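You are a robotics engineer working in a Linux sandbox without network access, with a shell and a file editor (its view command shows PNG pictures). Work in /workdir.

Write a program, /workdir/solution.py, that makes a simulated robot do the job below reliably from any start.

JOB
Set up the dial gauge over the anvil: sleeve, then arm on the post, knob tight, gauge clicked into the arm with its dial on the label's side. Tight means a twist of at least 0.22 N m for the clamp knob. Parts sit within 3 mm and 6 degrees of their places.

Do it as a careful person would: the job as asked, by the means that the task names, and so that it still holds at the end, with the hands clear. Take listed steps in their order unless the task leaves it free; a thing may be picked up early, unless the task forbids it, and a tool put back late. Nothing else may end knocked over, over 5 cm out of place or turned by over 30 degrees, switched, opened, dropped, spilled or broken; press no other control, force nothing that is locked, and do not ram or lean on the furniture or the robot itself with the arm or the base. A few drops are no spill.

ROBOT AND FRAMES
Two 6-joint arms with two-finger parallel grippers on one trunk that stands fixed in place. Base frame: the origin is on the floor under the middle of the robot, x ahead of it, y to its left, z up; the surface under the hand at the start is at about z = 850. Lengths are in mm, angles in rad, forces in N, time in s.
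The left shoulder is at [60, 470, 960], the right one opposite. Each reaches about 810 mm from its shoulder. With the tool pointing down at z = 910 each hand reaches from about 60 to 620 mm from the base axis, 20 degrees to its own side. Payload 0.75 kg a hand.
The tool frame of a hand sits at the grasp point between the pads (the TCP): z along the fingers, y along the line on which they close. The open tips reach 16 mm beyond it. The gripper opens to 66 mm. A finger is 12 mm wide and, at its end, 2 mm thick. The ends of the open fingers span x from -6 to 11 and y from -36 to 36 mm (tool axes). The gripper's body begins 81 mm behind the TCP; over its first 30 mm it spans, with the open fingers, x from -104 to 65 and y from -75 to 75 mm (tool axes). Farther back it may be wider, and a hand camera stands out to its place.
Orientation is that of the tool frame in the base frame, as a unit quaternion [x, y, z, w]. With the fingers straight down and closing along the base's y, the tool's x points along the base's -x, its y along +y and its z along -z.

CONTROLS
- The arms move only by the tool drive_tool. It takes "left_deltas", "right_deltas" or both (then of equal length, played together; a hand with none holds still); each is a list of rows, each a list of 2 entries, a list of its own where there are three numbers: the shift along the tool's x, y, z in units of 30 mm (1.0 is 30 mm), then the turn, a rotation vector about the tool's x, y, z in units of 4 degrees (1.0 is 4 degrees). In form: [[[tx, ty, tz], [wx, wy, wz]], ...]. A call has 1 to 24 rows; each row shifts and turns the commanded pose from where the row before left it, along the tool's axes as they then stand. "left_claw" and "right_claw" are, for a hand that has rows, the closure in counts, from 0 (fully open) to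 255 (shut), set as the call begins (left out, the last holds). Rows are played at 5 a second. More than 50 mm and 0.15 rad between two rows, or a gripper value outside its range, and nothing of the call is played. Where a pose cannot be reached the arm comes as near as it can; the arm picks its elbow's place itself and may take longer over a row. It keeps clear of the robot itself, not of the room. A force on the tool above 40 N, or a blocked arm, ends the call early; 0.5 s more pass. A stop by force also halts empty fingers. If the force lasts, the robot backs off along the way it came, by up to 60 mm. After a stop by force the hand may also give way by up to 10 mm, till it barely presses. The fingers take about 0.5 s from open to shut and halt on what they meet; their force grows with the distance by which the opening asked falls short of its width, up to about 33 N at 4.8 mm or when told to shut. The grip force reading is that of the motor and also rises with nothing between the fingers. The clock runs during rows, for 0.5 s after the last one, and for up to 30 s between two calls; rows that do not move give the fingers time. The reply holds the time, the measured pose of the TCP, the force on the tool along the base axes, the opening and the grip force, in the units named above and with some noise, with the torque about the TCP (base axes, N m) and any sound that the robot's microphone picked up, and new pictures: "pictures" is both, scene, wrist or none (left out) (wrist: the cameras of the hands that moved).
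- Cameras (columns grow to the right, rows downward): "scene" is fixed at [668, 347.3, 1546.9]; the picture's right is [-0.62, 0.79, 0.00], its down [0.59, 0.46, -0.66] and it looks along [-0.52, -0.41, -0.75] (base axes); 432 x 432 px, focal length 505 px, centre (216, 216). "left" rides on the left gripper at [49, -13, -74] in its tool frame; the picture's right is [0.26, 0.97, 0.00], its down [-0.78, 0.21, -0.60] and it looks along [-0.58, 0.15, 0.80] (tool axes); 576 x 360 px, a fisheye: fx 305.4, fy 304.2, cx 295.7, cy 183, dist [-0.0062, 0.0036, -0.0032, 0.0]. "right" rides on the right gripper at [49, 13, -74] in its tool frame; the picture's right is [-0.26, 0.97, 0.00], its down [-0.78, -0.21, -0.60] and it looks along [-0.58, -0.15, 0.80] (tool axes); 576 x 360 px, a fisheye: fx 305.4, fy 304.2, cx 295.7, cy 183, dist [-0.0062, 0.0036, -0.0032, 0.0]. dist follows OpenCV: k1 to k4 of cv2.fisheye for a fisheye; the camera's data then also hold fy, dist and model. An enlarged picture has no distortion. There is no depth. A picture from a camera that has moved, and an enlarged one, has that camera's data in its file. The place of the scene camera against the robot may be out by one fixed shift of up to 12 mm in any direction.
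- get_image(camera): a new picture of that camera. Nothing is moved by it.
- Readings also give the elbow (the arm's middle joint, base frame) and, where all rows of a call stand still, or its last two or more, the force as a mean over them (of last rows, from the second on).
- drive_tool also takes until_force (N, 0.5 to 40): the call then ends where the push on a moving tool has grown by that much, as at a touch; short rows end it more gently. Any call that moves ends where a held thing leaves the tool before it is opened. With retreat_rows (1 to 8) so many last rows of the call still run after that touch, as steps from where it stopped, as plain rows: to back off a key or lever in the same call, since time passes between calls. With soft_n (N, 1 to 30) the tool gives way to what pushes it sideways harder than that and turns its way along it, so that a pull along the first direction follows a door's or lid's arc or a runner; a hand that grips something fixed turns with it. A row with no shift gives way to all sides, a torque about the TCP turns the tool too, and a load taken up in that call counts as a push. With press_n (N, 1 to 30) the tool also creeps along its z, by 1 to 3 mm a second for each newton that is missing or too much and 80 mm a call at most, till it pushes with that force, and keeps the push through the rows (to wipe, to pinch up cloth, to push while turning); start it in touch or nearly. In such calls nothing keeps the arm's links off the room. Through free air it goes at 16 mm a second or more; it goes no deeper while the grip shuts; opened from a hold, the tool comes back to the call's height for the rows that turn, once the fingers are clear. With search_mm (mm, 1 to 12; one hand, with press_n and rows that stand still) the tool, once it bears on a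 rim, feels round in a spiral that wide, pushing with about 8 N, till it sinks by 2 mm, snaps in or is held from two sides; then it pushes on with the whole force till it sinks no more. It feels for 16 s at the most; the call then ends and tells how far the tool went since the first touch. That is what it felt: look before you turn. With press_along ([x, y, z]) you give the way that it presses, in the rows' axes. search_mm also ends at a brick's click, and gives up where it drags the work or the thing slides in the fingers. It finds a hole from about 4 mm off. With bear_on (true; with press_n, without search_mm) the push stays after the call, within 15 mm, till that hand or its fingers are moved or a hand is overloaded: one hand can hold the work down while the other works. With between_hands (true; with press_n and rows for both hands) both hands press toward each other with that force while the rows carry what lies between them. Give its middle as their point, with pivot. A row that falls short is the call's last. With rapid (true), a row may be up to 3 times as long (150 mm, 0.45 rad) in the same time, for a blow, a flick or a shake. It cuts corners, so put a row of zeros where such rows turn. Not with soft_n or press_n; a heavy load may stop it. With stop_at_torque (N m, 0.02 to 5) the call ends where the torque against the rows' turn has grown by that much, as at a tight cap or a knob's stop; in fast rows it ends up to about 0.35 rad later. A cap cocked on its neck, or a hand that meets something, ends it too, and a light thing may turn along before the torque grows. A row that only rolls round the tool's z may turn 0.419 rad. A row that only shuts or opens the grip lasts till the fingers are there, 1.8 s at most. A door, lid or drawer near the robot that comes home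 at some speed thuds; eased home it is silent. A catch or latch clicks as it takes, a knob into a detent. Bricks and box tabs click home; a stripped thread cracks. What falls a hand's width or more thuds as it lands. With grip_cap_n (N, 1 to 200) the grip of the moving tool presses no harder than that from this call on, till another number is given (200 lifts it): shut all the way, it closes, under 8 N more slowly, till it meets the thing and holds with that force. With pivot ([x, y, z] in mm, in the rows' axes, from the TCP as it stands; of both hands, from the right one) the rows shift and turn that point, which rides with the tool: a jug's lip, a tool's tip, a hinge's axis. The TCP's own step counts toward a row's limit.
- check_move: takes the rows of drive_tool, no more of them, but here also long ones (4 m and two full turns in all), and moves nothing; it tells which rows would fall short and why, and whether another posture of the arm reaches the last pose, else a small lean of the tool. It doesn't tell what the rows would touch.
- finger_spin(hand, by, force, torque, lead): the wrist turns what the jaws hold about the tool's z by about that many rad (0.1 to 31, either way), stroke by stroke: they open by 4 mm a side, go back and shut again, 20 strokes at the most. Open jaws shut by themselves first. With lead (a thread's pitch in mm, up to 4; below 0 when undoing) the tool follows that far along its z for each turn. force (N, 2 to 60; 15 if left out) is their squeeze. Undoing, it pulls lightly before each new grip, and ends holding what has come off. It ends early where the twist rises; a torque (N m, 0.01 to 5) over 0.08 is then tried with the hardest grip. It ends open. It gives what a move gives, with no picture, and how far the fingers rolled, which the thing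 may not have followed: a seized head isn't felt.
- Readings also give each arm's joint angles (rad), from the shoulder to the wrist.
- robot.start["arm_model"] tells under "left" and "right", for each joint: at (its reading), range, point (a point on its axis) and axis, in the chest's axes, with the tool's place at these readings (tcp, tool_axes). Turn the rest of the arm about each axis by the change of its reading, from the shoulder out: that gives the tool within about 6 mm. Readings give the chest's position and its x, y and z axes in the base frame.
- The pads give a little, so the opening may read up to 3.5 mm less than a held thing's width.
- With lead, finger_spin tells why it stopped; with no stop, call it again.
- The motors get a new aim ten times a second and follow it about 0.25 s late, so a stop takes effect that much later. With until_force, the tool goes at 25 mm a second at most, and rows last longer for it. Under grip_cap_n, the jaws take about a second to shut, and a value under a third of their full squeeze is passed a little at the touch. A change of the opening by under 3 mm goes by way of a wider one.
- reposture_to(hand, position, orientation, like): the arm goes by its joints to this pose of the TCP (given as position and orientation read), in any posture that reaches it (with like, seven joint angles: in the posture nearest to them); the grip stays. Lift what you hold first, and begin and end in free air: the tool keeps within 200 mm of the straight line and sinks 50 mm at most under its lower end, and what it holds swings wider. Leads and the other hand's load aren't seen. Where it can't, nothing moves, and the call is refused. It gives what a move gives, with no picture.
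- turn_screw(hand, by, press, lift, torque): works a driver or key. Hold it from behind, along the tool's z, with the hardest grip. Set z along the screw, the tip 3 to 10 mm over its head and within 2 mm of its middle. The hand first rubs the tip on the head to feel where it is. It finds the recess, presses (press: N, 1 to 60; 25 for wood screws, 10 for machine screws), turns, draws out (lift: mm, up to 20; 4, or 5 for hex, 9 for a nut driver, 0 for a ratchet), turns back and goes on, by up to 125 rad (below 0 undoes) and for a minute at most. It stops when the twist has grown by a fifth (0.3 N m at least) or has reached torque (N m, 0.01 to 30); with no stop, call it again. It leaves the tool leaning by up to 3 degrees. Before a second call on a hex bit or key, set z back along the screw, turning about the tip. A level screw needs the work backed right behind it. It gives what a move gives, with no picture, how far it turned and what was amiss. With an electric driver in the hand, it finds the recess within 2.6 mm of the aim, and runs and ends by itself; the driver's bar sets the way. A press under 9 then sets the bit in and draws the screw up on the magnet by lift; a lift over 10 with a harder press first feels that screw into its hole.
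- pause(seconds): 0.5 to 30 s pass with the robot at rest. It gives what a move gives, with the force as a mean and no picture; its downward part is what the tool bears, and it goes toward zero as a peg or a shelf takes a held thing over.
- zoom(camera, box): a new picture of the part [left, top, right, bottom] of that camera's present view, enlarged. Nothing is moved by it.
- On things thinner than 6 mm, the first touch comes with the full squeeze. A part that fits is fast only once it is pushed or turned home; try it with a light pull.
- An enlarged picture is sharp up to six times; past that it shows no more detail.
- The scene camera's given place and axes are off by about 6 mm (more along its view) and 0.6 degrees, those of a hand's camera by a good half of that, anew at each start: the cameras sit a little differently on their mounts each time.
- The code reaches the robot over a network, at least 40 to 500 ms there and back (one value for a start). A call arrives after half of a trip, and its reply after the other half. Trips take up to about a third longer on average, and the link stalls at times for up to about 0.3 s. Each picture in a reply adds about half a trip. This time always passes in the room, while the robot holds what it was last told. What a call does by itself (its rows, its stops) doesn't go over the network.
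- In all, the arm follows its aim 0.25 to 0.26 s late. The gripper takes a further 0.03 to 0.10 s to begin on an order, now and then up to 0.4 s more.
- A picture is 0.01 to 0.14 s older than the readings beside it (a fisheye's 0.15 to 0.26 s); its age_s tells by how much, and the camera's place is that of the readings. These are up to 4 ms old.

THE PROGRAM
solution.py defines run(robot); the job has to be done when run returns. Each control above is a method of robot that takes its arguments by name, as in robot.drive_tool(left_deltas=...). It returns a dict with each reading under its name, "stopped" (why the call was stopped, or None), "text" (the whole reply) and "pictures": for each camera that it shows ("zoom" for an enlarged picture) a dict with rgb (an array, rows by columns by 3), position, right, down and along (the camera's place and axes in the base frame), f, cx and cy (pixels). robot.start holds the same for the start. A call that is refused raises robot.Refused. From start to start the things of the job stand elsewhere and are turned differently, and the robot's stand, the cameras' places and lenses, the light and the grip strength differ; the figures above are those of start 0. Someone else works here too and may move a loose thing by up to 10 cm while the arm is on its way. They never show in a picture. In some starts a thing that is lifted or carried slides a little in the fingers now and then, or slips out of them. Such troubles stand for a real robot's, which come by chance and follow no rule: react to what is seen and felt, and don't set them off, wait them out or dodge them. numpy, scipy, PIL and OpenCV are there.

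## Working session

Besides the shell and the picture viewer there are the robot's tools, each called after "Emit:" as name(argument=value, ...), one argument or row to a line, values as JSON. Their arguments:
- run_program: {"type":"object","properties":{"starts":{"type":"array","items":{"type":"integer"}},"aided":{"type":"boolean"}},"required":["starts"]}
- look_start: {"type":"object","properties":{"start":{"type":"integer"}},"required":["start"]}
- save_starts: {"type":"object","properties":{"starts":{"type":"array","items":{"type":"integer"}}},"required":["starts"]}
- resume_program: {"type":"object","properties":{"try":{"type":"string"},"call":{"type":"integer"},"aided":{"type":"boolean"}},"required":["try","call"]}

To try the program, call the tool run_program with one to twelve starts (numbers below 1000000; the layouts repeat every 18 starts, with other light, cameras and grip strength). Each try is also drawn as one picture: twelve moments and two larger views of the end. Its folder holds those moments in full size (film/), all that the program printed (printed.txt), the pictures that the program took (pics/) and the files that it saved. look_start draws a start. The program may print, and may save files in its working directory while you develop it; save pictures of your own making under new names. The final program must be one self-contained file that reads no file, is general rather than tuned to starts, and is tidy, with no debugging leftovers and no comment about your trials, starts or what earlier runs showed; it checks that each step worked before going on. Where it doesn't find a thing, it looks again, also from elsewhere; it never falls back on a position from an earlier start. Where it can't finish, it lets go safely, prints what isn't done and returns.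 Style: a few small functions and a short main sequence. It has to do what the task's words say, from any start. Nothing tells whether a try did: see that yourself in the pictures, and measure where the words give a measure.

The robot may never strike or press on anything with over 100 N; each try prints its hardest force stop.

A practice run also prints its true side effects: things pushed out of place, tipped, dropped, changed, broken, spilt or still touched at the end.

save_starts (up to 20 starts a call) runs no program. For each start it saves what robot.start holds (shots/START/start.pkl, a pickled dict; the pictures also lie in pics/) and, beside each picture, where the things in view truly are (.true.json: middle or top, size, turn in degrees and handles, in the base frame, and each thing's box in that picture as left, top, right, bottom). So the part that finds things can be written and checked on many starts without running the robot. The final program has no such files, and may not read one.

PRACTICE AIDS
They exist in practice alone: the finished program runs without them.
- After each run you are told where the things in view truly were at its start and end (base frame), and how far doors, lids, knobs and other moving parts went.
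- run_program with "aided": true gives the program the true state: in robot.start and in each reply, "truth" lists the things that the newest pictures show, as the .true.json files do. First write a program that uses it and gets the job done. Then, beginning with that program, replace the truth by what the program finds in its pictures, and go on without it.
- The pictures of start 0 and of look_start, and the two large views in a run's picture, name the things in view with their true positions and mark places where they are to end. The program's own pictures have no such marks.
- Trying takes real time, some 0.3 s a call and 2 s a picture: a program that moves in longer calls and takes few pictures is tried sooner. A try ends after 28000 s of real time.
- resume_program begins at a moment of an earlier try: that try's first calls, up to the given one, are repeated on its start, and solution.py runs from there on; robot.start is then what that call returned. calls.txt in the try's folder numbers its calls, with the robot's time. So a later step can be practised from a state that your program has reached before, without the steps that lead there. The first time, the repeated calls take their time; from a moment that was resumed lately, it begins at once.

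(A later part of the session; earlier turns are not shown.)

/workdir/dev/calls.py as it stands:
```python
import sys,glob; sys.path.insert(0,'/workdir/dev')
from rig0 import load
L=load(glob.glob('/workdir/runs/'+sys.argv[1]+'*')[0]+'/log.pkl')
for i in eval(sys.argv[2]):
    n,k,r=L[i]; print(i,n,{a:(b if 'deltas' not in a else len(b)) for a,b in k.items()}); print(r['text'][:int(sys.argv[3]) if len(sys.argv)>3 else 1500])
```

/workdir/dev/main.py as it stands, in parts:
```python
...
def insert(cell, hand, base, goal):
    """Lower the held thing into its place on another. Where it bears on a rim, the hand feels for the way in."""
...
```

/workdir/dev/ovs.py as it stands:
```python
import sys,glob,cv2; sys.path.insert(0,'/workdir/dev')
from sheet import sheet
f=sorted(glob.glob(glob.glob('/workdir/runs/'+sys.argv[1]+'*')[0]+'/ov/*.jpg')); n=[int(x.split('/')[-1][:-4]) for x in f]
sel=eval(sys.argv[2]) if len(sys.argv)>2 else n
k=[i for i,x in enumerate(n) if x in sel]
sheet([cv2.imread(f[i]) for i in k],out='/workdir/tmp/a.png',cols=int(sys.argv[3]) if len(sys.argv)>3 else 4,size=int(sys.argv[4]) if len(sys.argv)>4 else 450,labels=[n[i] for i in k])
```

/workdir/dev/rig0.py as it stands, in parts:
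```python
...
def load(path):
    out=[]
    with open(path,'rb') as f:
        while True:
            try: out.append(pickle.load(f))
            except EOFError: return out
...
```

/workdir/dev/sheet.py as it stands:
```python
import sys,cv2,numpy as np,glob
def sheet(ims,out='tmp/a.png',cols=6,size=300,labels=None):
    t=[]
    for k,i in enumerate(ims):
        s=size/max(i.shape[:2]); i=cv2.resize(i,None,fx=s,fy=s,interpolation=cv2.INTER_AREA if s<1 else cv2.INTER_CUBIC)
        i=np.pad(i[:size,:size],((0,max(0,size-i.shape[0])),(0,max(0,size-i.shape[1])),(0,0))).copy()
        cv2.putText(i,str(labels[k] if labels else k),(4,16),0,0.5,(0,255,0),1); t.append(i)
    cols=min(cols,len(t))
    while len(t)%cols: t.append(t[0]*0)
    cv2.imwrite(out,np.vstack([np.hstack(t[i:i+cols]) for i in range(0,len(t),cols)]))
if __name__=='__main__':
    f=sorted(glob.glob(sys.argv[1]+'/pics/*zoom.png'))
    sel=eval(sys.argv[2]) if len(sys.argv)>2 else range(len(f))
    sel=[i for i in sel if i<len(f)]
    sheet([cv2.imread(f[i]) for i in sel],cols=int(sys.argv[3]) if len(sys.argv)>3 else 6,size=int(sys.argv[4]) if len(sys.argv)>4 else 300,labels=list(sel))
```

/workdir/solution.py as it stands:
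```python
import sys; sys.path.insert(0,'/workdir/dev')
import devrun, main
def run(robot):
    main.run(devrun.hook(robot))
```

Emit:
run_program(
  starts=[7],
  aided=true,
)

```text
start 7: the program crashed; ended at 233 s after 118 calls; force stops 0; side effects: gauge arm is still touched; picture: runs/023_start7/film.png
truly, at the start (base frame, mm): height sleeve middle [354.0, 181.0, 867.0], turned -174.0 degrees; gauge arm middle [297.0, 1.0, 859.0], turned 87.0 degrees; clamp knob middle [284.0, -133.0, 863.0], turned 158.0 degrees; dial gauge middle [266.0, 93.0, 860.0], turned 108.0 degrees; gauge rest middle [402.0, -134.0, 876.0], turned -114.0 degrees; gauge stand middle [405.0, 15.0, 902.0], turned -90.0 degrees; parts scale tare button middle [514.0, 145.0, 869.0], slid to -0.0 (shut 0.0, open 2.0); lot card middle [535.0, 35.0, 851.0], turned -86.0 degrees; ink pad middle [600.0, -100.0, 858.0], turned -90.0 degrees; parts scale middle [600.0, 200.0, 859.0], turned -90.0 degrees; gap gauge middle [550.0, 348.0, 882.0], turned -82.0 degrees; granite surface plate middle [550.0, 380.0, 865.0], turned -90.0 degrees
truly, at the end (base frame, mm): height sleeve middle [405.0, 52.0, 907.0], turned 62.0 degrees; gauge arm middle [279.0, 186.0, 905.0], turned 56.0 degrees; clamp knob middle [284.0, -133.0, 863.0], turned 158.0 degrees; dial gauge middle [266.0, 93.0, 860.0], turned 108.0 degrees; gauge stand middle [405.0, 15.0, 902.0], turned -90.0 degrees; parts scale tare button middle [514.0, 145.0, 869.0], slid to -0.0 (shut 0.0, open 2.0); lot card middle [535.0, 35.0, 851.0], turned -86.0 degrees; gauge rest middle [402.0, -134.0, 876.0], turned -114.0 degrees; gap gauge middle [550.0, 348.0, 882.0], turned -82.0 degrees; parts scale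 middle [600.0, 200.0, 859.0], turned -90.0 degrees; granite surface plate middle [550.0, 380.0, 865.0], turned -90.0 degrees; gauge block middle [520.0, 420.0, 884.0], turned -90.0 degrees; gauge block middle [547.0, 420.0, 884.0], turned -87.0 degrees; ink pad middle [600.0, -100.0, 858.0], turned -90.0 degrees; short shim middle [645.0, 364.0, 851.0], turned -93.0 degrees; short shim middle [661.0, 366.0, 851.0], turned -93.0 degrees
truly, parts that move: parts scale tare button slides from 0 (shut) to 2 (open) mm: -0 at the start, -0 to -0 on the way, -0 at the end
Trying again: the arm is not seen in the left hand.
Trying again: the arm is not seen in the left hand.
Trying again: the arm is not seen in the left hand.
Trying again: the arm is not seen in the left hand.
Trying again: the arm is not seen in the left hand.
Trying again: the arm is not seen in the left hand.
Trying again: the arm is not seen in the left hand.
Trying again: the arm is not seen in the left hand.
Traceback (most recent call last):
  File "solution.py", line 4, in run
    main.run(devrun.hook(robot))
    ~~~~~~~~^^^^^^^^^^^^^^^^^^^^
  File "/workdir/dev/main.py", line 1311, in run
    cell.mount(cell.arm, persist(cell, fit_part, cell.arm) @ DROOP)
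                         ~~~~~~~^^^^^^^^^^^^^^^^^^^^^^^^^^
  File "/workdir/dev/main.py", line 1305, in persist
    raise Trouble("too many mishaps")
main.Trouble: too many mishaps
```

```bash
cd /workdir && cut -c1-230 runs/023_start7/out.txt | head -150; ls runs/023_start7/ov | tr '\n' ' '
```

```text
[0] FIND_STAND
[1]    drive r 14  [ 227.9 -379.9 1078.0] err [-2.1  0.1 -2.0] F [3.1 3.5 3.3] tq -0.08 w 65.9  
[2]    drive r 2  [ 228.2 -382.4 1077.9] err [-1.8 -2.4 -2.1] F [-2.8  0.1 -2.7] tq -0.06 w 65.9  
[3]    drive l 9  [ 338.0   81.7 1062.2] err [-0.7  0.4 -2.8] F [-7.2  9.0 -4.5] tq 0.08 w 65.9  
[4]    drive l 2  [ 339.1   80.6 1063.1] err [ 0.4 -0.7 -1.9] F [-4.3  6.2 -4.2] tq -0.08 w 65.9  
[5]   scan l stand 0.68 [391.9  -1.5 855.6] [-3.9  2.5  0.3] hint [391.9  -1.5] 2s
[6]    drive l 17  [ 229.5  379.1 1080.8] err [-0.5 -0.9  0.8] F [ 4.3 -1.9  3.2] tq -0.07 w 65.9  
[7]    drive l 2  [ 228.4  381.8 1080.4] err [-1.6  1.8  0.4] F [-0.3 -0.7  2.1] tq -0.01 w 65.9  
[8]    drive r 16  [ 309.1  -77.4 1060.1] err [-1.5  5.4 -4.9] F [-3.3 -5.3 -2.7] tq -0.06 w 65.9  
[9]    drive r 2  [ 309.1  -74.8 1058.5] err [-1.5  8.0 -6.5] F [5.3 8.8 2.5] tq -0.04 w 65.9  
[10]   scan r stand 0.77 [407.6  -0.0 843.5] [-2.4  0.7  1.2] hint [407.6  -0.0] 2s
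[10]   scan l rest 0.33 - hint None 1s
[10]   scan l sleeve 0.25 - hint None 1s
[10]   scan l arm 0.75 [300.7 -33.8 849.3] [-0.0  0.0 89.6] hint [300.7 -33.8] 1s
[10]   scan l knob 0.45 - hint None 1s
[10]   scan l gauge 0.47 - hint [643.9 -60.5] 3s
[10]   scan r rest 0.77 [ 410.8 -131.7  849.7] [-0.4 -0.1 69.0] hint [ 410.8 -131.7] 1s
[10]   scan r sleeve 0.29 - hint None 2s
[10]   scan r knob 0.39 - hint None 1s
[10]   scan r gauge 0.18 [244.4  83.9 859.3] [ 115.3   20.6 -115.4] hint [244.4  83.9] 6s
[10] FIND sleeve
[11]    drive r 17  [ 223.7 -383.4 1079.9] err [-6.3 -3.4 -0.1] F [2.0 3.3 3.1] tq 0.09 w 65.9  
[12]    drive r 2  [ 227.0 -383.9 1077.1] err [-3.0 -3.9 -2.9] F [-3.0 -2.0 -4.1] tq 0.11 w 65.9  
[13]    drive l 17  [ 333.3   76.2 1058.4] err [-5.4 -5.1 -6.6] F [-6.4  8.9 -3.8] tq 0.05 w 65.9  
[14]    drive l 2  [ 336.2   77.5 1060.4] err [-2.5 -3.8 -4.6] F [-5.4  6.6 -4.1] tq 0.06 w 65.9  
[15]   see l stand 0.71 625 [-0.2 -0.0  1.2 -0.0 -0.1  0.1] 
[15]   scan l sleeve 0.42 - hint None 2s
[15]   scan l knob 0.70 [ 293.7 -135.5  848.7] [-0.5 -0.1 -5.2] hint [ 293.7 -135.5] 1s
[16]    drive l 9  [ 230.5  214.4 1070.9] err [1.8 3.1 5.9] F [ 4.7 -5.3  3.1] tq -0.04 w 65.9  
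[17]    drive l 2  [ 228.7  213.2 1070.0] err [0.0 1.9 5.0] F [ 1.3 -0.6  2.7] tq -0.03 w 65.9  
[18]   see l stand 0.82 911 [ 5.6  1.5 -1.3  0.1  0.3  0.4] 
[18]   scan l sleeve 0.86 [350.4 183.1 846.7] [-0.7 -0.3  4.3] hint [350.4 183.1] 2s
[18] FIT_PART sleeve
[18] checkpoint fit_partsleeve
[18] NEXT_MOVE sleeve
[18]   sleeve left -2 open 50 at [350.4 183.1 846.7] tool z [ 0.2  0.0 -1.0] -> stand [406.3  56.9 889.0] [-0.0 -0.2 -1.0]
[18] PICK
[19]    drive l 12  [ 349.0  185.8 1010.9] err [-0.8 -0.8 -6.6] F [-4.5  4.6 -2.3] tq -0.04 w 50.0  
[20]    drive l 6  [353.5 183.4 927.9] err [ 1.3 -0.7 -1.2] F [-6.3  3.3 -1.0] tq 0.07 w 50.0  
[21]   see l stand out of view
[21]   see l sleeve 0.82 269 [-1.3 -3.3 -1.2  0.8 -0.8  0.3] 
[22]    drive l 3  [353.0 180.4 898.0] err [ 1.4 -1.1 -1.0] F [ 0.5 -1.0  2.0] tq -0.04 w 50.0  
[23]    drive l 6  [352.8 180.8 898.5] err [ 1.2 -0.7 -0.5] F [ 1.7 -0.4  3.0] tq -0.03 w 50.0  
[24]   see l sleeve 0.80 258 [-0.2  0.6  0.6 -0.4  0.6 -0.0] 
[25]    drive l 6  [352.2 181.4 900.0] err [ 1.0 -0.5  0.4] F [1.8 0.6 2.7] tq -0.04 w 50.0  
[26]    drive l 5  [351.4 181.6 873.7] err [ 0.2 -0.3  0.1] F [ 1.8 -0.7  2.2] tq -0.06 w 50.0  
[27]    drive l 4  [351.2 181.8 873.3] err [ 0.0 -0.1 -0.3] F [ 1.7 -0.3  5.4] tq -0.04 w 32.9  
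[28]    drive l 7  [348.8 182.2 927.3] err [-2.4  0.3 -1.3] F [ 0.0  0.4 -6.1] tq 0.06 w 32.9  
[29]   see l sleeve 0.85 230 [ 0.1  0.2  0.7  0.2 -0.2  0.0] 
[29] INSERT left stand
[30]    drive l 24  [ 345.8   56.3 1032.6] err [ 0.2  1.2 -4.9] F [-8.3  9.9 -5.7] tq 0.02 w 32.9  
[31]    drive l 1  [ 345.3   55.8 1032.7] err [-0.3  0.7 -4.8] F [-6.8  8.0 -5.0] tq 0.08 w 32.9  
[32]    drive l 2  [ 346.3   52.6 1033.5] err [ 0.7 -2.5 -4.0] F [ 3.1 -2.0 -0.2] tq 0.06 w 32.9  
[33]   see l sleeve 0.81 229 [ 0.0  0.2  0.2  0.2 -0.2  0.1] 
[33]   see l stand 0.80 486 [-6.4 -2.2  3.3 -0.4 -0.3 -0.2] 
[34]    drive l 6  [405.1  55.6 988.8] err [-0.5  0.7  1.4] F [-9.2  9.0 -4.9] tq 0.04 w 32.9  
[35]    drive l 6  [405.7  54.5 992.1] err [ 0.1 -0.4  4.7] F [ 12.1 -10.9   0.7] tq 0.09 w 32.9  
[36]   see l sleeve 0.79 229 [0.0 0.1 0.0 0.1 0.1 0.0] 
[36]   see l stand 0.88 255 [ 1.6 -2.4 -0.3 -0.2 -0.1  0.1] 
[36] LINE_UP left stand
[37]    drive l 2  [406.1  54.6 973.9] err [ 0.5 -0.2  2.6] F [ 0.4 -1.4  3.0] tq 0.08 w 32.9  
[38]    drive l 6  [405.6  55.3 972.7] err [0.0 0.5 1.4] F [-0.1  1.2  1.8] tq 0.06 w 32.9  
[39]   see l sleeve 0.81 229 [ 0.0  0.0  0.0 -0.1 -0.0  0.0] 
[39]   see l stand 0.86 218 [ 0.3 -0.0  0.1 -0.0  0.0  0.2] 
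[39]   miss 0.5 up 1.5 ang 0.3
[40]    drive l 3 {'press_n': 6} [405.6  54.4 965.4] err [ 0.3 -0.5 -5.8] F [ 0.7 -0.9  1.3] tq 0.08 w 32.9  
[40]   miss 0.6 up 50.1 ang 0.5
[41]    drive l 3 {'press_n': 10, 'search_mm': 3} [405.9  54.3 915.2] err [ 0.0  0.0 -0.0] F [-0.2  0.9  0.6] tq -0.02 w 32.6 stopped in row 3 (left hand): it sank and bears again, or is held from two sides; the commanded pose is 
[42]   see l sleeve 0.86 120 [-0.0 -0.2  0.0  1.1 -0.2  0.1] 
[42]   see l stand 0.62 295 [ 0.3 -2.7 -0.0  0.3 -0.3  0.7] 
[42]   miss 1.2 up 0.1 ang 0.8
[42] RELEASE left
[43]    drive l 4  [405.2  57.5 915.3] err [-0.5  0.5  0.1] F [-5.7  5.4 -1.0] tq -0.05 w 49.6  
[44]    drive l 7  [405.3  57.3 968.6] err [ 0.1 -0.2 -1.7] F [-0.8  0.4 -3.8] tq -0.08 w 49.6  
[44] INSPECT left sleeve
[45]    drive l 2  [405.6  56.7 984.8] err [ 0.3 -0.6 -3.8] F [-9.8 10.6 -3.2] tq -0.07 w 49.6  
[46]   see l stand 0.83 453 [-1.4  2.6  0.0 -0.4 -0.1 -0.7] 
[46]   see l sleeve 0.84 124 [ 0.5  0.5  0.8 -1.4  0.3  0.0] 
[46]   miss 0.6 up 0.8 ang 0.8
[46] FIT_PART arm
[46] checkpoint fit_partarm
[46] NEXT_MOVE arm
[46]   arm left -7 open 48 at [300.7 -33.8 849.3] tool z [-0.0 -0.0 -1.0] -> stand [406.3  56.9 924.0] [-0.0  0.0 -1.0]
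[46] PICK
[47]    drive l 24  [ 329.6   -6.7 1009.2] err [ 0.6 -1.6 -4.1] F [-1.5  3.4 -0.3] tq -0.08 w 47.7  
[48]    drive l 9  [ 300.7  -24.1 1008.4] err [ 1.1 -0.4 -4.8] F [-5.1 11.9 -4.8] tq -0.06 w 47.7  
[49]    drive l 6  [302.2 -28.4 925.9] err [ 1.5 -2.6  1.5] F [-1.8  1.8  2.1] tq -0.05 w 47.7  
[50]   see l stand 0.74 59 [-5.2  6.4  0.9 -0.7  2.1  0.7] 
[50]   see l arm 0.78 504 [-0.4 -1.2 -1.6  1.9 -0.7 -0.7] 
[50]   see l knob out of view
[50]   see l gauge 0.75 445 [ 0.9 -0.2 -4.5  2.2 -0.2 -0.2] 
[51]    drive l 3  [300.7 -21.5 883.6] err [ -0.4   3.5 -10.3] F [ 5.1 -9.6  1.2] tq 0.06 w 47.7  
[52]    drive l 6  [300.6 -22.7 891.9] err [-0.5  2.3 -2.0] F [ 1.7 -2.0  3.2] tq 0.04 w 47.7  
[53]    drive l 6  [299.2 -23.5 890.9] err [-1.9  1.5 -3.0] F [-2.2  4.9  1.4] tq 0.06 w 47.7  
[54]    drive l 6  [302.1 -25.1 894.9] err [ 1.0 -0.1  1.0] F [ 1.5 -0.9  2.4] tq 0.11 w 47.7  
[55]   see l arm 0.76 500 [-0.2 -1.3 -0.6  0.2 -0.2  0.4] 
[56]    drive l 6  [300.9 -26.5 896.1] err [-0.1 -0.3  2.8] F [0.7 0.0 2.6] tq 0.06 w 47.7  
[57]    drive l 5  [300.7 -27.0 868.8] err [-0.3 -0.8  1.5] F [ 1.8 -2.7  3.2] tq 0.03 w 47.7  
[58]    drive l 2  [300.1 -25.4 865.8] err [-0.9  0.8 -1.5] F [-2.8  4.3  2.1] tq 0.07 w 47.7  
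[59]    drive l 4  [299.9 -25.5 865.7] err [-1.1  0.7 -1.6] F [-3.6  6.4  2.2] tq 0.08 w 31.4  
[60]    drive l 7  [300.2 -25.9 921.9] err [-0.8  0.3 -0.4] F [ 1.0 -0.4 -4.7] tq -0.05 w 31.4  
[61]   see l arm 0.71 465 [-1.3 -1.1 -0.0 -0.0 -0.0 -0.9] 
[61] INSERT left stand
[62]    drive l 24  [ 334.8   20.7 1018.7] err [-1.4  0.6  1.4] F [ 2.8 -5.3 -2.1] tq 0.06 w 31.4  
[63]    drive l 10  [ 345.6   48.3 1060.7] err [-1.0  1.1  1.3] F [-0.4  0.1 -5.3] tq 0.07 w 31.4  
[64]    drive l 2  [ 346.7   48.2 1062.0] err [0.1 1.0 2.6] F [-1.2  1.6 -5.9] tq 0.02 w 31.4  
[65]   see l arm 0.72 465 [ 0.0  0.1  0.3  0.2  0.0 -0.0] 
[65]   see l stand 0.77 500 [ 4.4 -4.5 -2.1  1.6 -1.5 -1.5] 
[66]    drive l 9  [407.1  46.0 976.3] err [ 0.6 -1.0 -2.9] F [-8.6  8.8 -3.4] tq 0.09 w 31.4  
[67]    drive l 6  [407.6  45.6 976.4] err [ 1.1 -1.4 -2.8] F [ 12.7 -14.6   3.4] tq 0.04 w 31.4  
[68]   see l arm 0.73 465 [-0.1  0.0 -0.1 -0.1  0.2  0.0] 
[68]   see l stand 0.84 233 [ 0.9 -3.5 -1.4  0.5 -0.1  0.1] 
[68] LINE_UP left stand
[69]    drive l 2  [406.9  46.3 959.5] err [ 0.3 -0.7 -3.8] F [ 1.9 -2.0  2.1] tq -0.04 w 31.4  
[70]    drive l 6  [407.3  46.1 960.0] err [ 0.7 -0.9 -3.3] F [  9.3 -10.5   0.3] tq 0.08 w 31.4  
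[71]    drive l 6  [406.5  46.6 963.0] err [-0.1 -0.4 -0.3] F [ 12.1 -14.5   2.2] tq 0.08 w 31.4  
[72]   see l arm 0.75 465 [ 0.0 -0.0  0.0  0.1 -0.2  0.0] 
[72]   see l stand 0.73 230 [-0.5  0.0 -0.3  0.0  0.0  0.1] 
[72]   miss 1.3 up 0.3 ang 0.4
[73]    drive l 6  [407.8  46.2 963.0] err [ 1.2 -0.8 -0.2] F [ 12.1 -14.8   2.4] tq 0.08 w 31.4  
[74]    drive l 6  [407.0  48.0 963.3] err [0.4 1.0 0.1] F [ 4.1 -4.8 -2.7] tq 0.03 w 31.4  
[75]    drive l 6  [406.9  46.5 964.0] err [ 0.3 -0.5  0.8] F [ 12.1 -14.5   1.7] tq 0.08 w 31.4  
[76]   see l arm 0.74 465 [-0.0  0.0 -0.1 -0.1  0.1  0.0] 
[76]   see l stand 0.76 230 [-0.0  0.2 -0.2 -0.0  0.0  0.0] 
[76]   miss 1.5 up 1.0 ang 0.0
[77]    drive l 6  [405.4  45.2 963.6] err [-1.2 -1.8  0.3] F [ 11.1 -12.8   1.0] tq 0.07 w 31.4  
[78]    drive l 6  [407.1  47.1 962.5] err [ 0.5  0.1 -0.8] F [ 12.0 -14.0   1.6] tq 0.08 w 31.4  
[79]   see l arm 0.75 461 [ 0.0 -0.0  0.2  0.2  0.2  0.0] 
[79]   see l stand 0.72 213 [ 0.1 -0.1  0.4  0.1 -0.0  0.0] 
[79]   miss 0.4 up -0.8 ang 0.6
[80]    drive l 3 {'press_n': 6} [406.8  47.7 958.4] err [ 0.3  0.6 -4.5] F [ 11.8 -11.7   3.9] tq 0.08 w 31.4  
[80]   miss 0.7 up 16.2 ang 0.3
[81]    drive l 3 {'press_n': 10, 'search_mm': 3} [406.6  47.1 950.6] err [-0.0  0.0 -0.0] F [-4.1  5.0 -2.7] tq -0.05 w 31.4 stopped in row 3 (left hand): it sank and bears again, or is held from two sides; the commanded pose is 
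[82]   see l arm 0.32 414 [ 0.1  3.3 -7.8  9.6  0.7  0.9] REJECTED
[82] TROUBLE insert the arm is not seen in the left hand
[82] TROUBLE fit_part the arm is not seen in the left hand
[82] BACK_OFF
[83]    drive l 7  [406.6  47.3 999.6] err [ 0.2  0.9 -6.1] F [-11.6  13.5  -5.7] tq -0.09 w 31.4  
[84]    drive r 4  [ 228.8 -383.7 1079.3] err [1.8 0.2 2.2] F [ 0.4 -0.8  0.5] tq -0.01 w 65.9  
[84] SET_ASIDE left
[84] PUT_DOWN left
[85]    drive l 24  [ 261.4  171.9 1017.5] err [-1.5  0.3 -1.6] F [ 5.3 -5.8  1.4] tq -0.08 w 31.4  
[86]    drive l 1  [ 261.2  171.8 1017.5] err [-1.7  0.2 -1.6] F [ 4.4 -4.7 -0.4] tq -0.09 w 31.4  
[87]    drive l 6  [261.4 170.0 920.3] err [-3.6  1.5 -2.8] F [-2.7  2.7 -0.3] tq 0.03 w 31.4  
[88]   see l arm 0.29 463 [-1.8 -2.7 -7.8 -8.4  4.7  0.9] REJECTED
[88] TROUBLE put_down the arm is not seen in the left hand
[88] TROUBLE set_aside the arm is not seen in the left hand
[88] BACK_OFF
[89]    drive l 7  [263.2 168.7 970.7] err [ 2.1 -1.5 -4.3] F [-0.8  0.6 -5.6] tq -0.05 w 31.4  
[90]    drive r 4  [ 228.8 -383.7 1079.3] err [-0.0  0.0 -0.0] F [-0.7 -0.1  0.5] tq 0.02 w 65.9  
005.jpg 010.jpg 015.jpg 018.jpg 021.jpg 024.jpg 029.jpg 033.jpg 036.jpg 039.jpg 042.jpg 046.jpg 050.jpg 055.jpg 061.jpg 065.jpg 068.jpg 072.jpg 076.jpg 079.jpg 082.jpg 088.jpg 093.jpg 098.jpg 103.jpg 108.jpg 113.jpg 118.jpg 
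```

```bash
cd /workdir && python3 dev/calls.py 023_start7 '[40,41,80,81]' | grep -v "^right\|chest\|elbow\|truth\|orient"; python3 dev/calls.py 023_start7 '[39,79]' 200 | head -20; python3 dev/ovs.py 023_start7 '[10,42,50,79,82,88]' 3 500
```

```text
40 drive_tool {'press_n': 6, 'press_along': [0.1787696882737033, -0.0032964613836520265, 0.983885426204677], 'left_deltas': 3}
t: 95.3
left_position: [402.3, 47.4, 971.5]
left_contact_force: [0.7, -0.9, 1.3]
left_mean force: [1.32, -1.09, 1.55]
left_wrist_torque: [0.11, 0.0, 0.07]
left_width: 32.9
left_grasp_force: 30.3
left_joint angles: [0.806, 0.592, 0.0, 1.019, 0.234, 1.405, -1.04]
left joints allow a turn about the tool's z of: [1.92, -4.014]
41 drive_tool {'press_n': 10, 'press_along': [0.178354100283859, -0.007571928740437366, 0.983937234181213], 'search_mm': 3, 'left_deltas': 3}
t: 100.2
left_position: [402.6, 47.3, 921.3]
left_contact_force: [-0.2, 0.9, 0.6]
left_mean force: [1.74, 0.23, 5.03]
left_wrist_torque: [-0.04, -0.14, 0.02]
left_width: 32.6
left_grasp_force: 29.3
left_joint angles: [0.808, 0.618, 0.0, 1.141, 0.236, 1.26, -1.066]
left joints allow a turn about the tool's z of: [1.92, -4.014]
the left tool went since the first touch: [0.1, 0.2, -49.2]
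stopped in row 3 (left hand): it sank and bears again, or is held from two sides; the commanded pose is now the measured one
80 drive_tool {'press_n': 6, 'press_along': [0.007198919660716724, -0.001540866202076781, 0.9999729038369831], 'left_deltas': 3}
t: 167.3
left_position: [402.0, 39.3, 961.7]
left_contact_force: [11.8, -11.7, 3.9]
left_mean force: [11.71, -13.32, 2.74]
left_wrist_torque: [0.15, 0.09, 0.07]
left_width: 31.4
left_grasp_force: 30.3
left_joint angles: [0.876, 0.733, 0.0, 0.778, 0.066, 1.602, -0.675]
left joints allow a turn about the tool's z of: [2.269, -3.665]
81 drive_tool {'press_n': 10, 'press_along': [0.009712989779307474, -0.009260688112962831, 0.9999099482485029], 'search_mm': 3, 'left_deltas': 3}
t: 173.8
left_position: [401.8, 38.7, 953.9]
left_contact_force: [-4.1, 5.0, -2.7]
left_mean force: [0.12, 1.01, 9.37]
left_wrist_torque: [0.03, -0.08, -0.04]
left_width: 31.4
left_grasp_force: 29.5
left_joint angles: [0.878, 0.714, 0.0, 0.841, 0.063, 1.545, -0.681]
left joints allow a turn about the tool's z of: [2.269, -3.665]
the left tool went since the first touch: [-0.2, -1.3, -6.9]
stopped in row 3 (left hand): it sank and bears again, or is held from two sides; the commanded pose is now the measured one
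39 zoom {'camera': 'left', 'box': [108, 0, 468, 360]}
1.18 times; it has an f, cx and cy of its own
79 zoom {'camera': 'left', 'box': [108, 0, 468, 360]}
1.18 times; it has an f, cx and cy of its own
```

View /workdir/tmp/a.png

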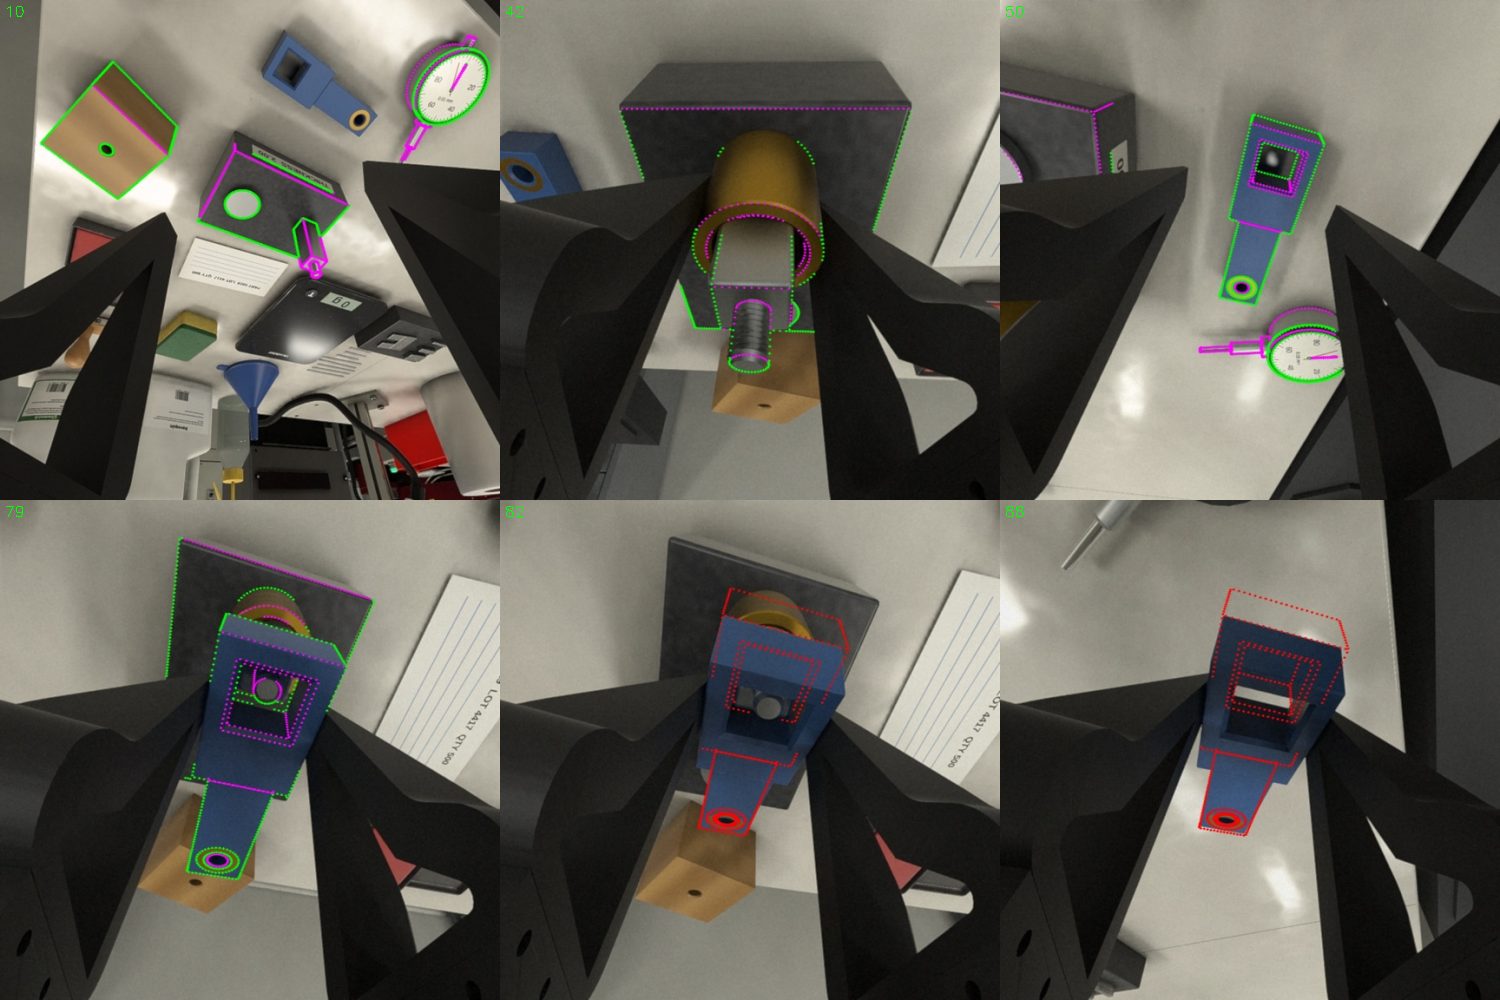

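```bash
cd /workdir && sed -n '38,44p;78,84p' runs/023_start7/calls.txt | cut -c1-200; cat runs/020_start2/solution.py | tail -20; grep -n "arm\|drive" runs/014_start2/out.txt | tail -30 | cut -c1-200
```

```text
38 93.2 s drive_tool
39 93.3 s zoom
40 95.3 s drive_tool
41 100.2 s drive_tool
42 100.3 s zoom
43 102.5 s drive_tool
44 104.6 s drive_tool
78 165.4 s drive_tool
79 165.6 s zoom
80 167.3 s drive_tool
81 173.8 s drive_tool
82 174.0 s zoom
83 176.6 s drive_tool
84 178.0 s drive_tool
import sys; sys.path.insert(0,'/workdir/dev')
import devrun
from devrun import *
def run(robot):
    robot=hook(robot); cell,ex=restore(robot,'014_start2','knob'); h=cell.hands[1]; h.take(robot.start); r0=h.read
    say(robot.start['right_contact_force'],h.read[:3,3])
    down=h.pose[:3,:3].T@-Z
    R=robot.drive_tool(right_deltas=[[[0,0,0],[0,0,0]]]*3,press_n=10,search_mm=3,press_along=down.tolist(),pictures='wrist'); h.take(R)
    say(h.read[:3,3]-r0[:3,3],six(inv(r0)@h.read),R['right_contact_force'],R['right_wrist_torque'],h.width,R['t'],extra(R),[(t['name'][-5:],t['centre'],t['yaw'],t['tilt']) for t in R.get('truth',[]) if t['name'] in('gauge stand','gauge arm')])
    print(open('out.txt').read())
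25:[42] arm 10 [(-7.3, 'right'), (-7.3, 'right'), (-9.9, 'right'), (-10.8, 'right'), (-11.9, 'right')]
26:[45]   see r arm 0.79 511 [ 0.8 -0.3 -1.1  0.2 -1.3 -0.1] 
27:[50]   see r arm 0.78 509 [-0.7 -0.3 -2.0 -0.3 -0.2  0.0] 
28:[55]   see r arm 0.76 466 [ 0.2 -1.0  2.5  0.3 -0.1  1.0] 
29:[58]   see r arm 0.75 466 [-0.0  0.0  0.1  0.1 -0.5 -0.1] 
31:[60]   see r arm 0.75 466 [-0.0 -0.1 -0.1 -0.1  0.6  0.0] 
33:[63]   see r arm 0.76 462 [-0.0  0.0  0.1  0.0 -0.2 -0.0] 
37:[66]   see r arm 0.75 466 [ 0.0 -0.0 -0.0  0.0  0.1 -0.0] 
39:[70]   see r arm 0.75 461 [-0.0 -0.0 -0.1 -0.0  0.1 -0.0] 
43:[73]   see r arm 0.75 465 [ 0.0 -0.0  0.0  0.0 -0.2 -0.0] 
45:[79]   see r arm 0.76 462 [ 0.0  0.0 -0.0  0.0  0.3 -0.0] 
51:[84]   see r arm 0.84 478 [ 0.7 -3.3 -0.5  3.0 -0.1  0.1] 
66:[113]    drive r 4  [402.4 -45.7 976.1] err [0.0 0.6 0.1] F [ 8.9 13.2  2.2] T [-0.09, 0.01, 0.1] w 32.2  
68:[114]    drive r 2  [402.0 -45.9 974.9] err [-0.4  0.4  1.9] F [ 9.3 13.9  4.0] T [-0.26, 0.26, 0.04] w 32.2  
70:[115]    drive r 2  [402.0 -46.0 974.9] err [-0.4  0.3  4.9] F [6.1 9.3 1.9] T [-0.57, 0.25, 0.05] w 32.2  
75:[117]    drive r 1  [401.9 -45.8 974.7] err [-0.4  0.4  4.9] F [5.2 8.8 1.8] T [-0.44, 0.22, 0.02] w 32.2  
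```

```bash
cd /workdir && cat > dev/tr.py <<'E'
import sys,glob; sys.path.insert(0,'/workdir/dev')
from rig0 import load
L=load(glob.glob('/workdir/runs/'+sys.argv[1]+'*')[0]+'/log.pkl')
for i in eval(sys.argv[2]):
    n,k,r=L[i]; print(i,n,[(t['name'][-6:],t['centre'],t['yaw'],t['tilt']) for t in r.get('truth',[]) if any(w in t['name'] for w in sys.argv[3].split(','))])
E
python3 dev/tr.py 023_start7 'range(76,84)' 'gauge arm,gauge stand'; python3 - <<'E'
import cv2,numpy as np,sys
sys.path.insert(0,'/workdir/dev')
from rig0 import load
L=load('/workdir/runs/023_start7/log.pkl')
a=[cv2.resize(L[i][2]['pictures']['zoom']['rgb'][y:y+200,x:x+200,::-1],None,fx=3,fy=3,interpolation=cv2.INTER_CUBIC) for i,x,y in [(42,190,250),(79,210,120),(82,210,120)]]
cv2.imwrite('/workdir/tmp/a.png',np.clip(np.hstack(a)*1.5,0,255).astype(np.uint8))
E
```

```text
76 zoom [('ge arm', [405.0, 16.0, 954.0], -90.0, 1), (' stand', [405.0, 15.0, 902.0], -90.0, 0)]
77 drive_tool [('ge arm', [404.0, 15.0, 953.0], -90.0, 2), (' stand', [405.0, 15.0, 902.0], -90.0, 0)]
78 drive_tool [('ge arm', [405.0, 17.0, 952.0], -90.0, 1), (' stand', [405.0, 15.0, 902.0], -90.0, 0)]
79 zoom [('ge arm', [405.0, 17.0, 952.0], -90.0, 1), (' stand', [405.0, 15.0, 902.0], -90.0, 0)]
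80 drive_tool [('ge arm', [405.0, 18.0, 948.0], -90.0, 1), (' stand', [405.0, 15.0, 902.0], -90.0, 0)]
81 drive_tool [('ge arm', [406.0, 19.0, 934.0], -90.0, 19), (' stand', [405.0, 15.0, 902.0], -90.0, 0)]
82 zoom [('ge arm', [406.0, 19.0, 934.0], -90.0, 19), (' stand', [405.0, 15.0, 902.0], -90.0, 0)]
83 drive_tool [('ge arm', [405.0, 18.0, 982.0], -89.0, 19), (' stand', [405.0, 15.0, 902.0], -90.0, 0)]
```

View /workdir/tmp/a.png

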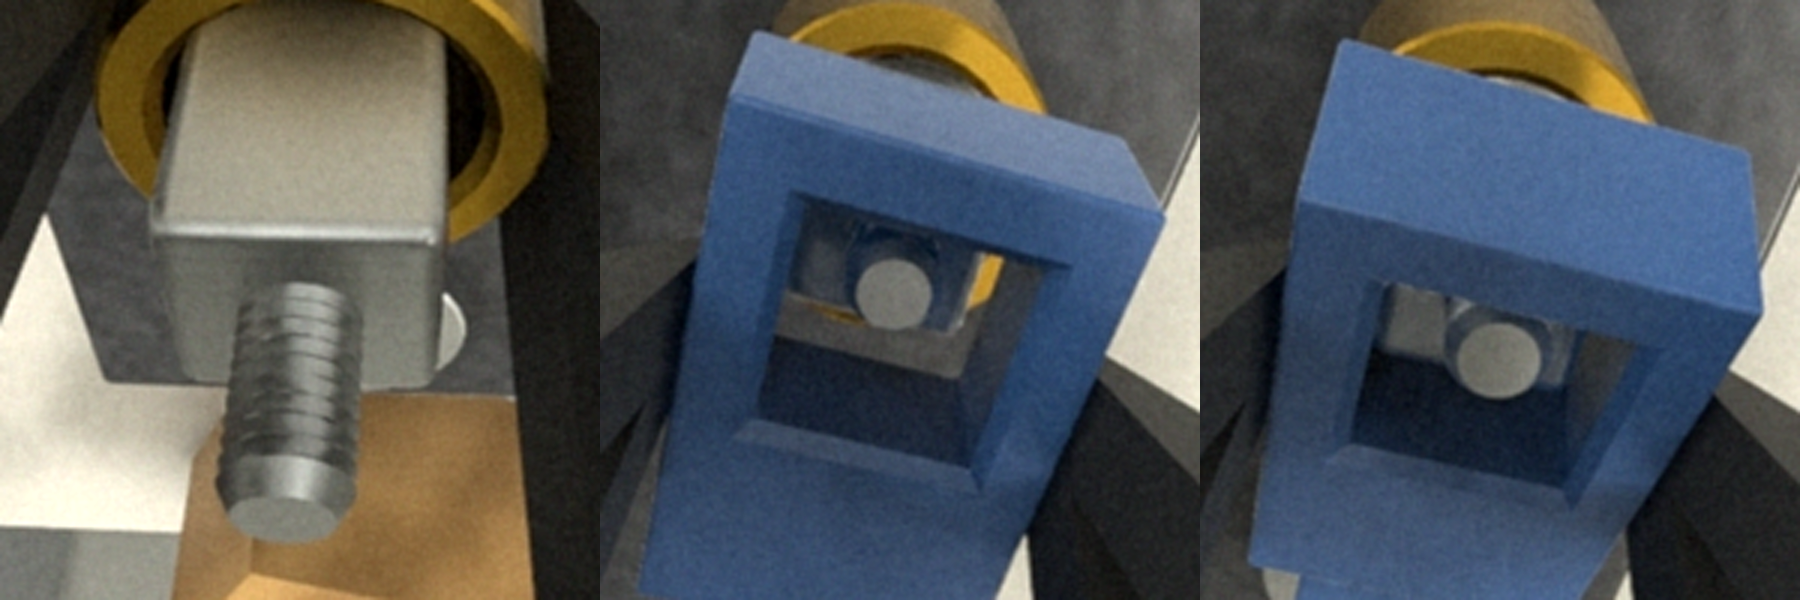

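```bash
cd /workdir && python3 - <<'E'
import cv2,numpy as np
a=[cv2.resize(cv2.imread(f'/workdir/runs/023_start7/ov/{i:03d}.jpg')[y:y+h,x:x+290],None,fx=2.6,fy=2.6,interpolation=cv2.INTER_CUBIC) for i,x,y,h in [(79,160,20,440),(68,160,20,440)]]
cv2.imwrite('/workdir/tmp/a.png',np.clip(np.hstack(a)*1.4,0,255).astype(np.uint8))
E
python3 dev/tr.py 023_start7 '[39,42,61,65,68,72]' 'gauge arm,sleeve'
```

```text
39 zoom [('sleeve', [405.0, 53.0, 964.0], 65.0, 1), ('ge arm', [297.0, 1.0, 859.0], 87.0, 0)]
42 zoom [('sleeve', [405.0, 52.0, 908.0], 62.0, 0), ('ge arm', [297.0, 1.0, 859.0], 87.0, 0)]
61 zoom [('sleeve', [405.0, 52.0, 907.0], 62.0, 0), ('ge arm', [297.0, 0.0, 916.0], 86.0, 0)]
65 zoom [('sleeve', [405.0, 52.0, 907.0], 62.0, 0), ('ge arm', [341.0, 25.0, 1056.0], -89.0, 2)]
68 zoom [('sleeve', [405.0, 52.0, 907.0], 62.0, 0), ('ge arm', [406.0, 19.0, 968.0], -90.0, 1)]
72 zoom [('sleeve', [405.0, 52.0, 907.0], 62.0, 0), ('ge arm', [405.0, 17.0, 953.0], -90.0, 1)]
```

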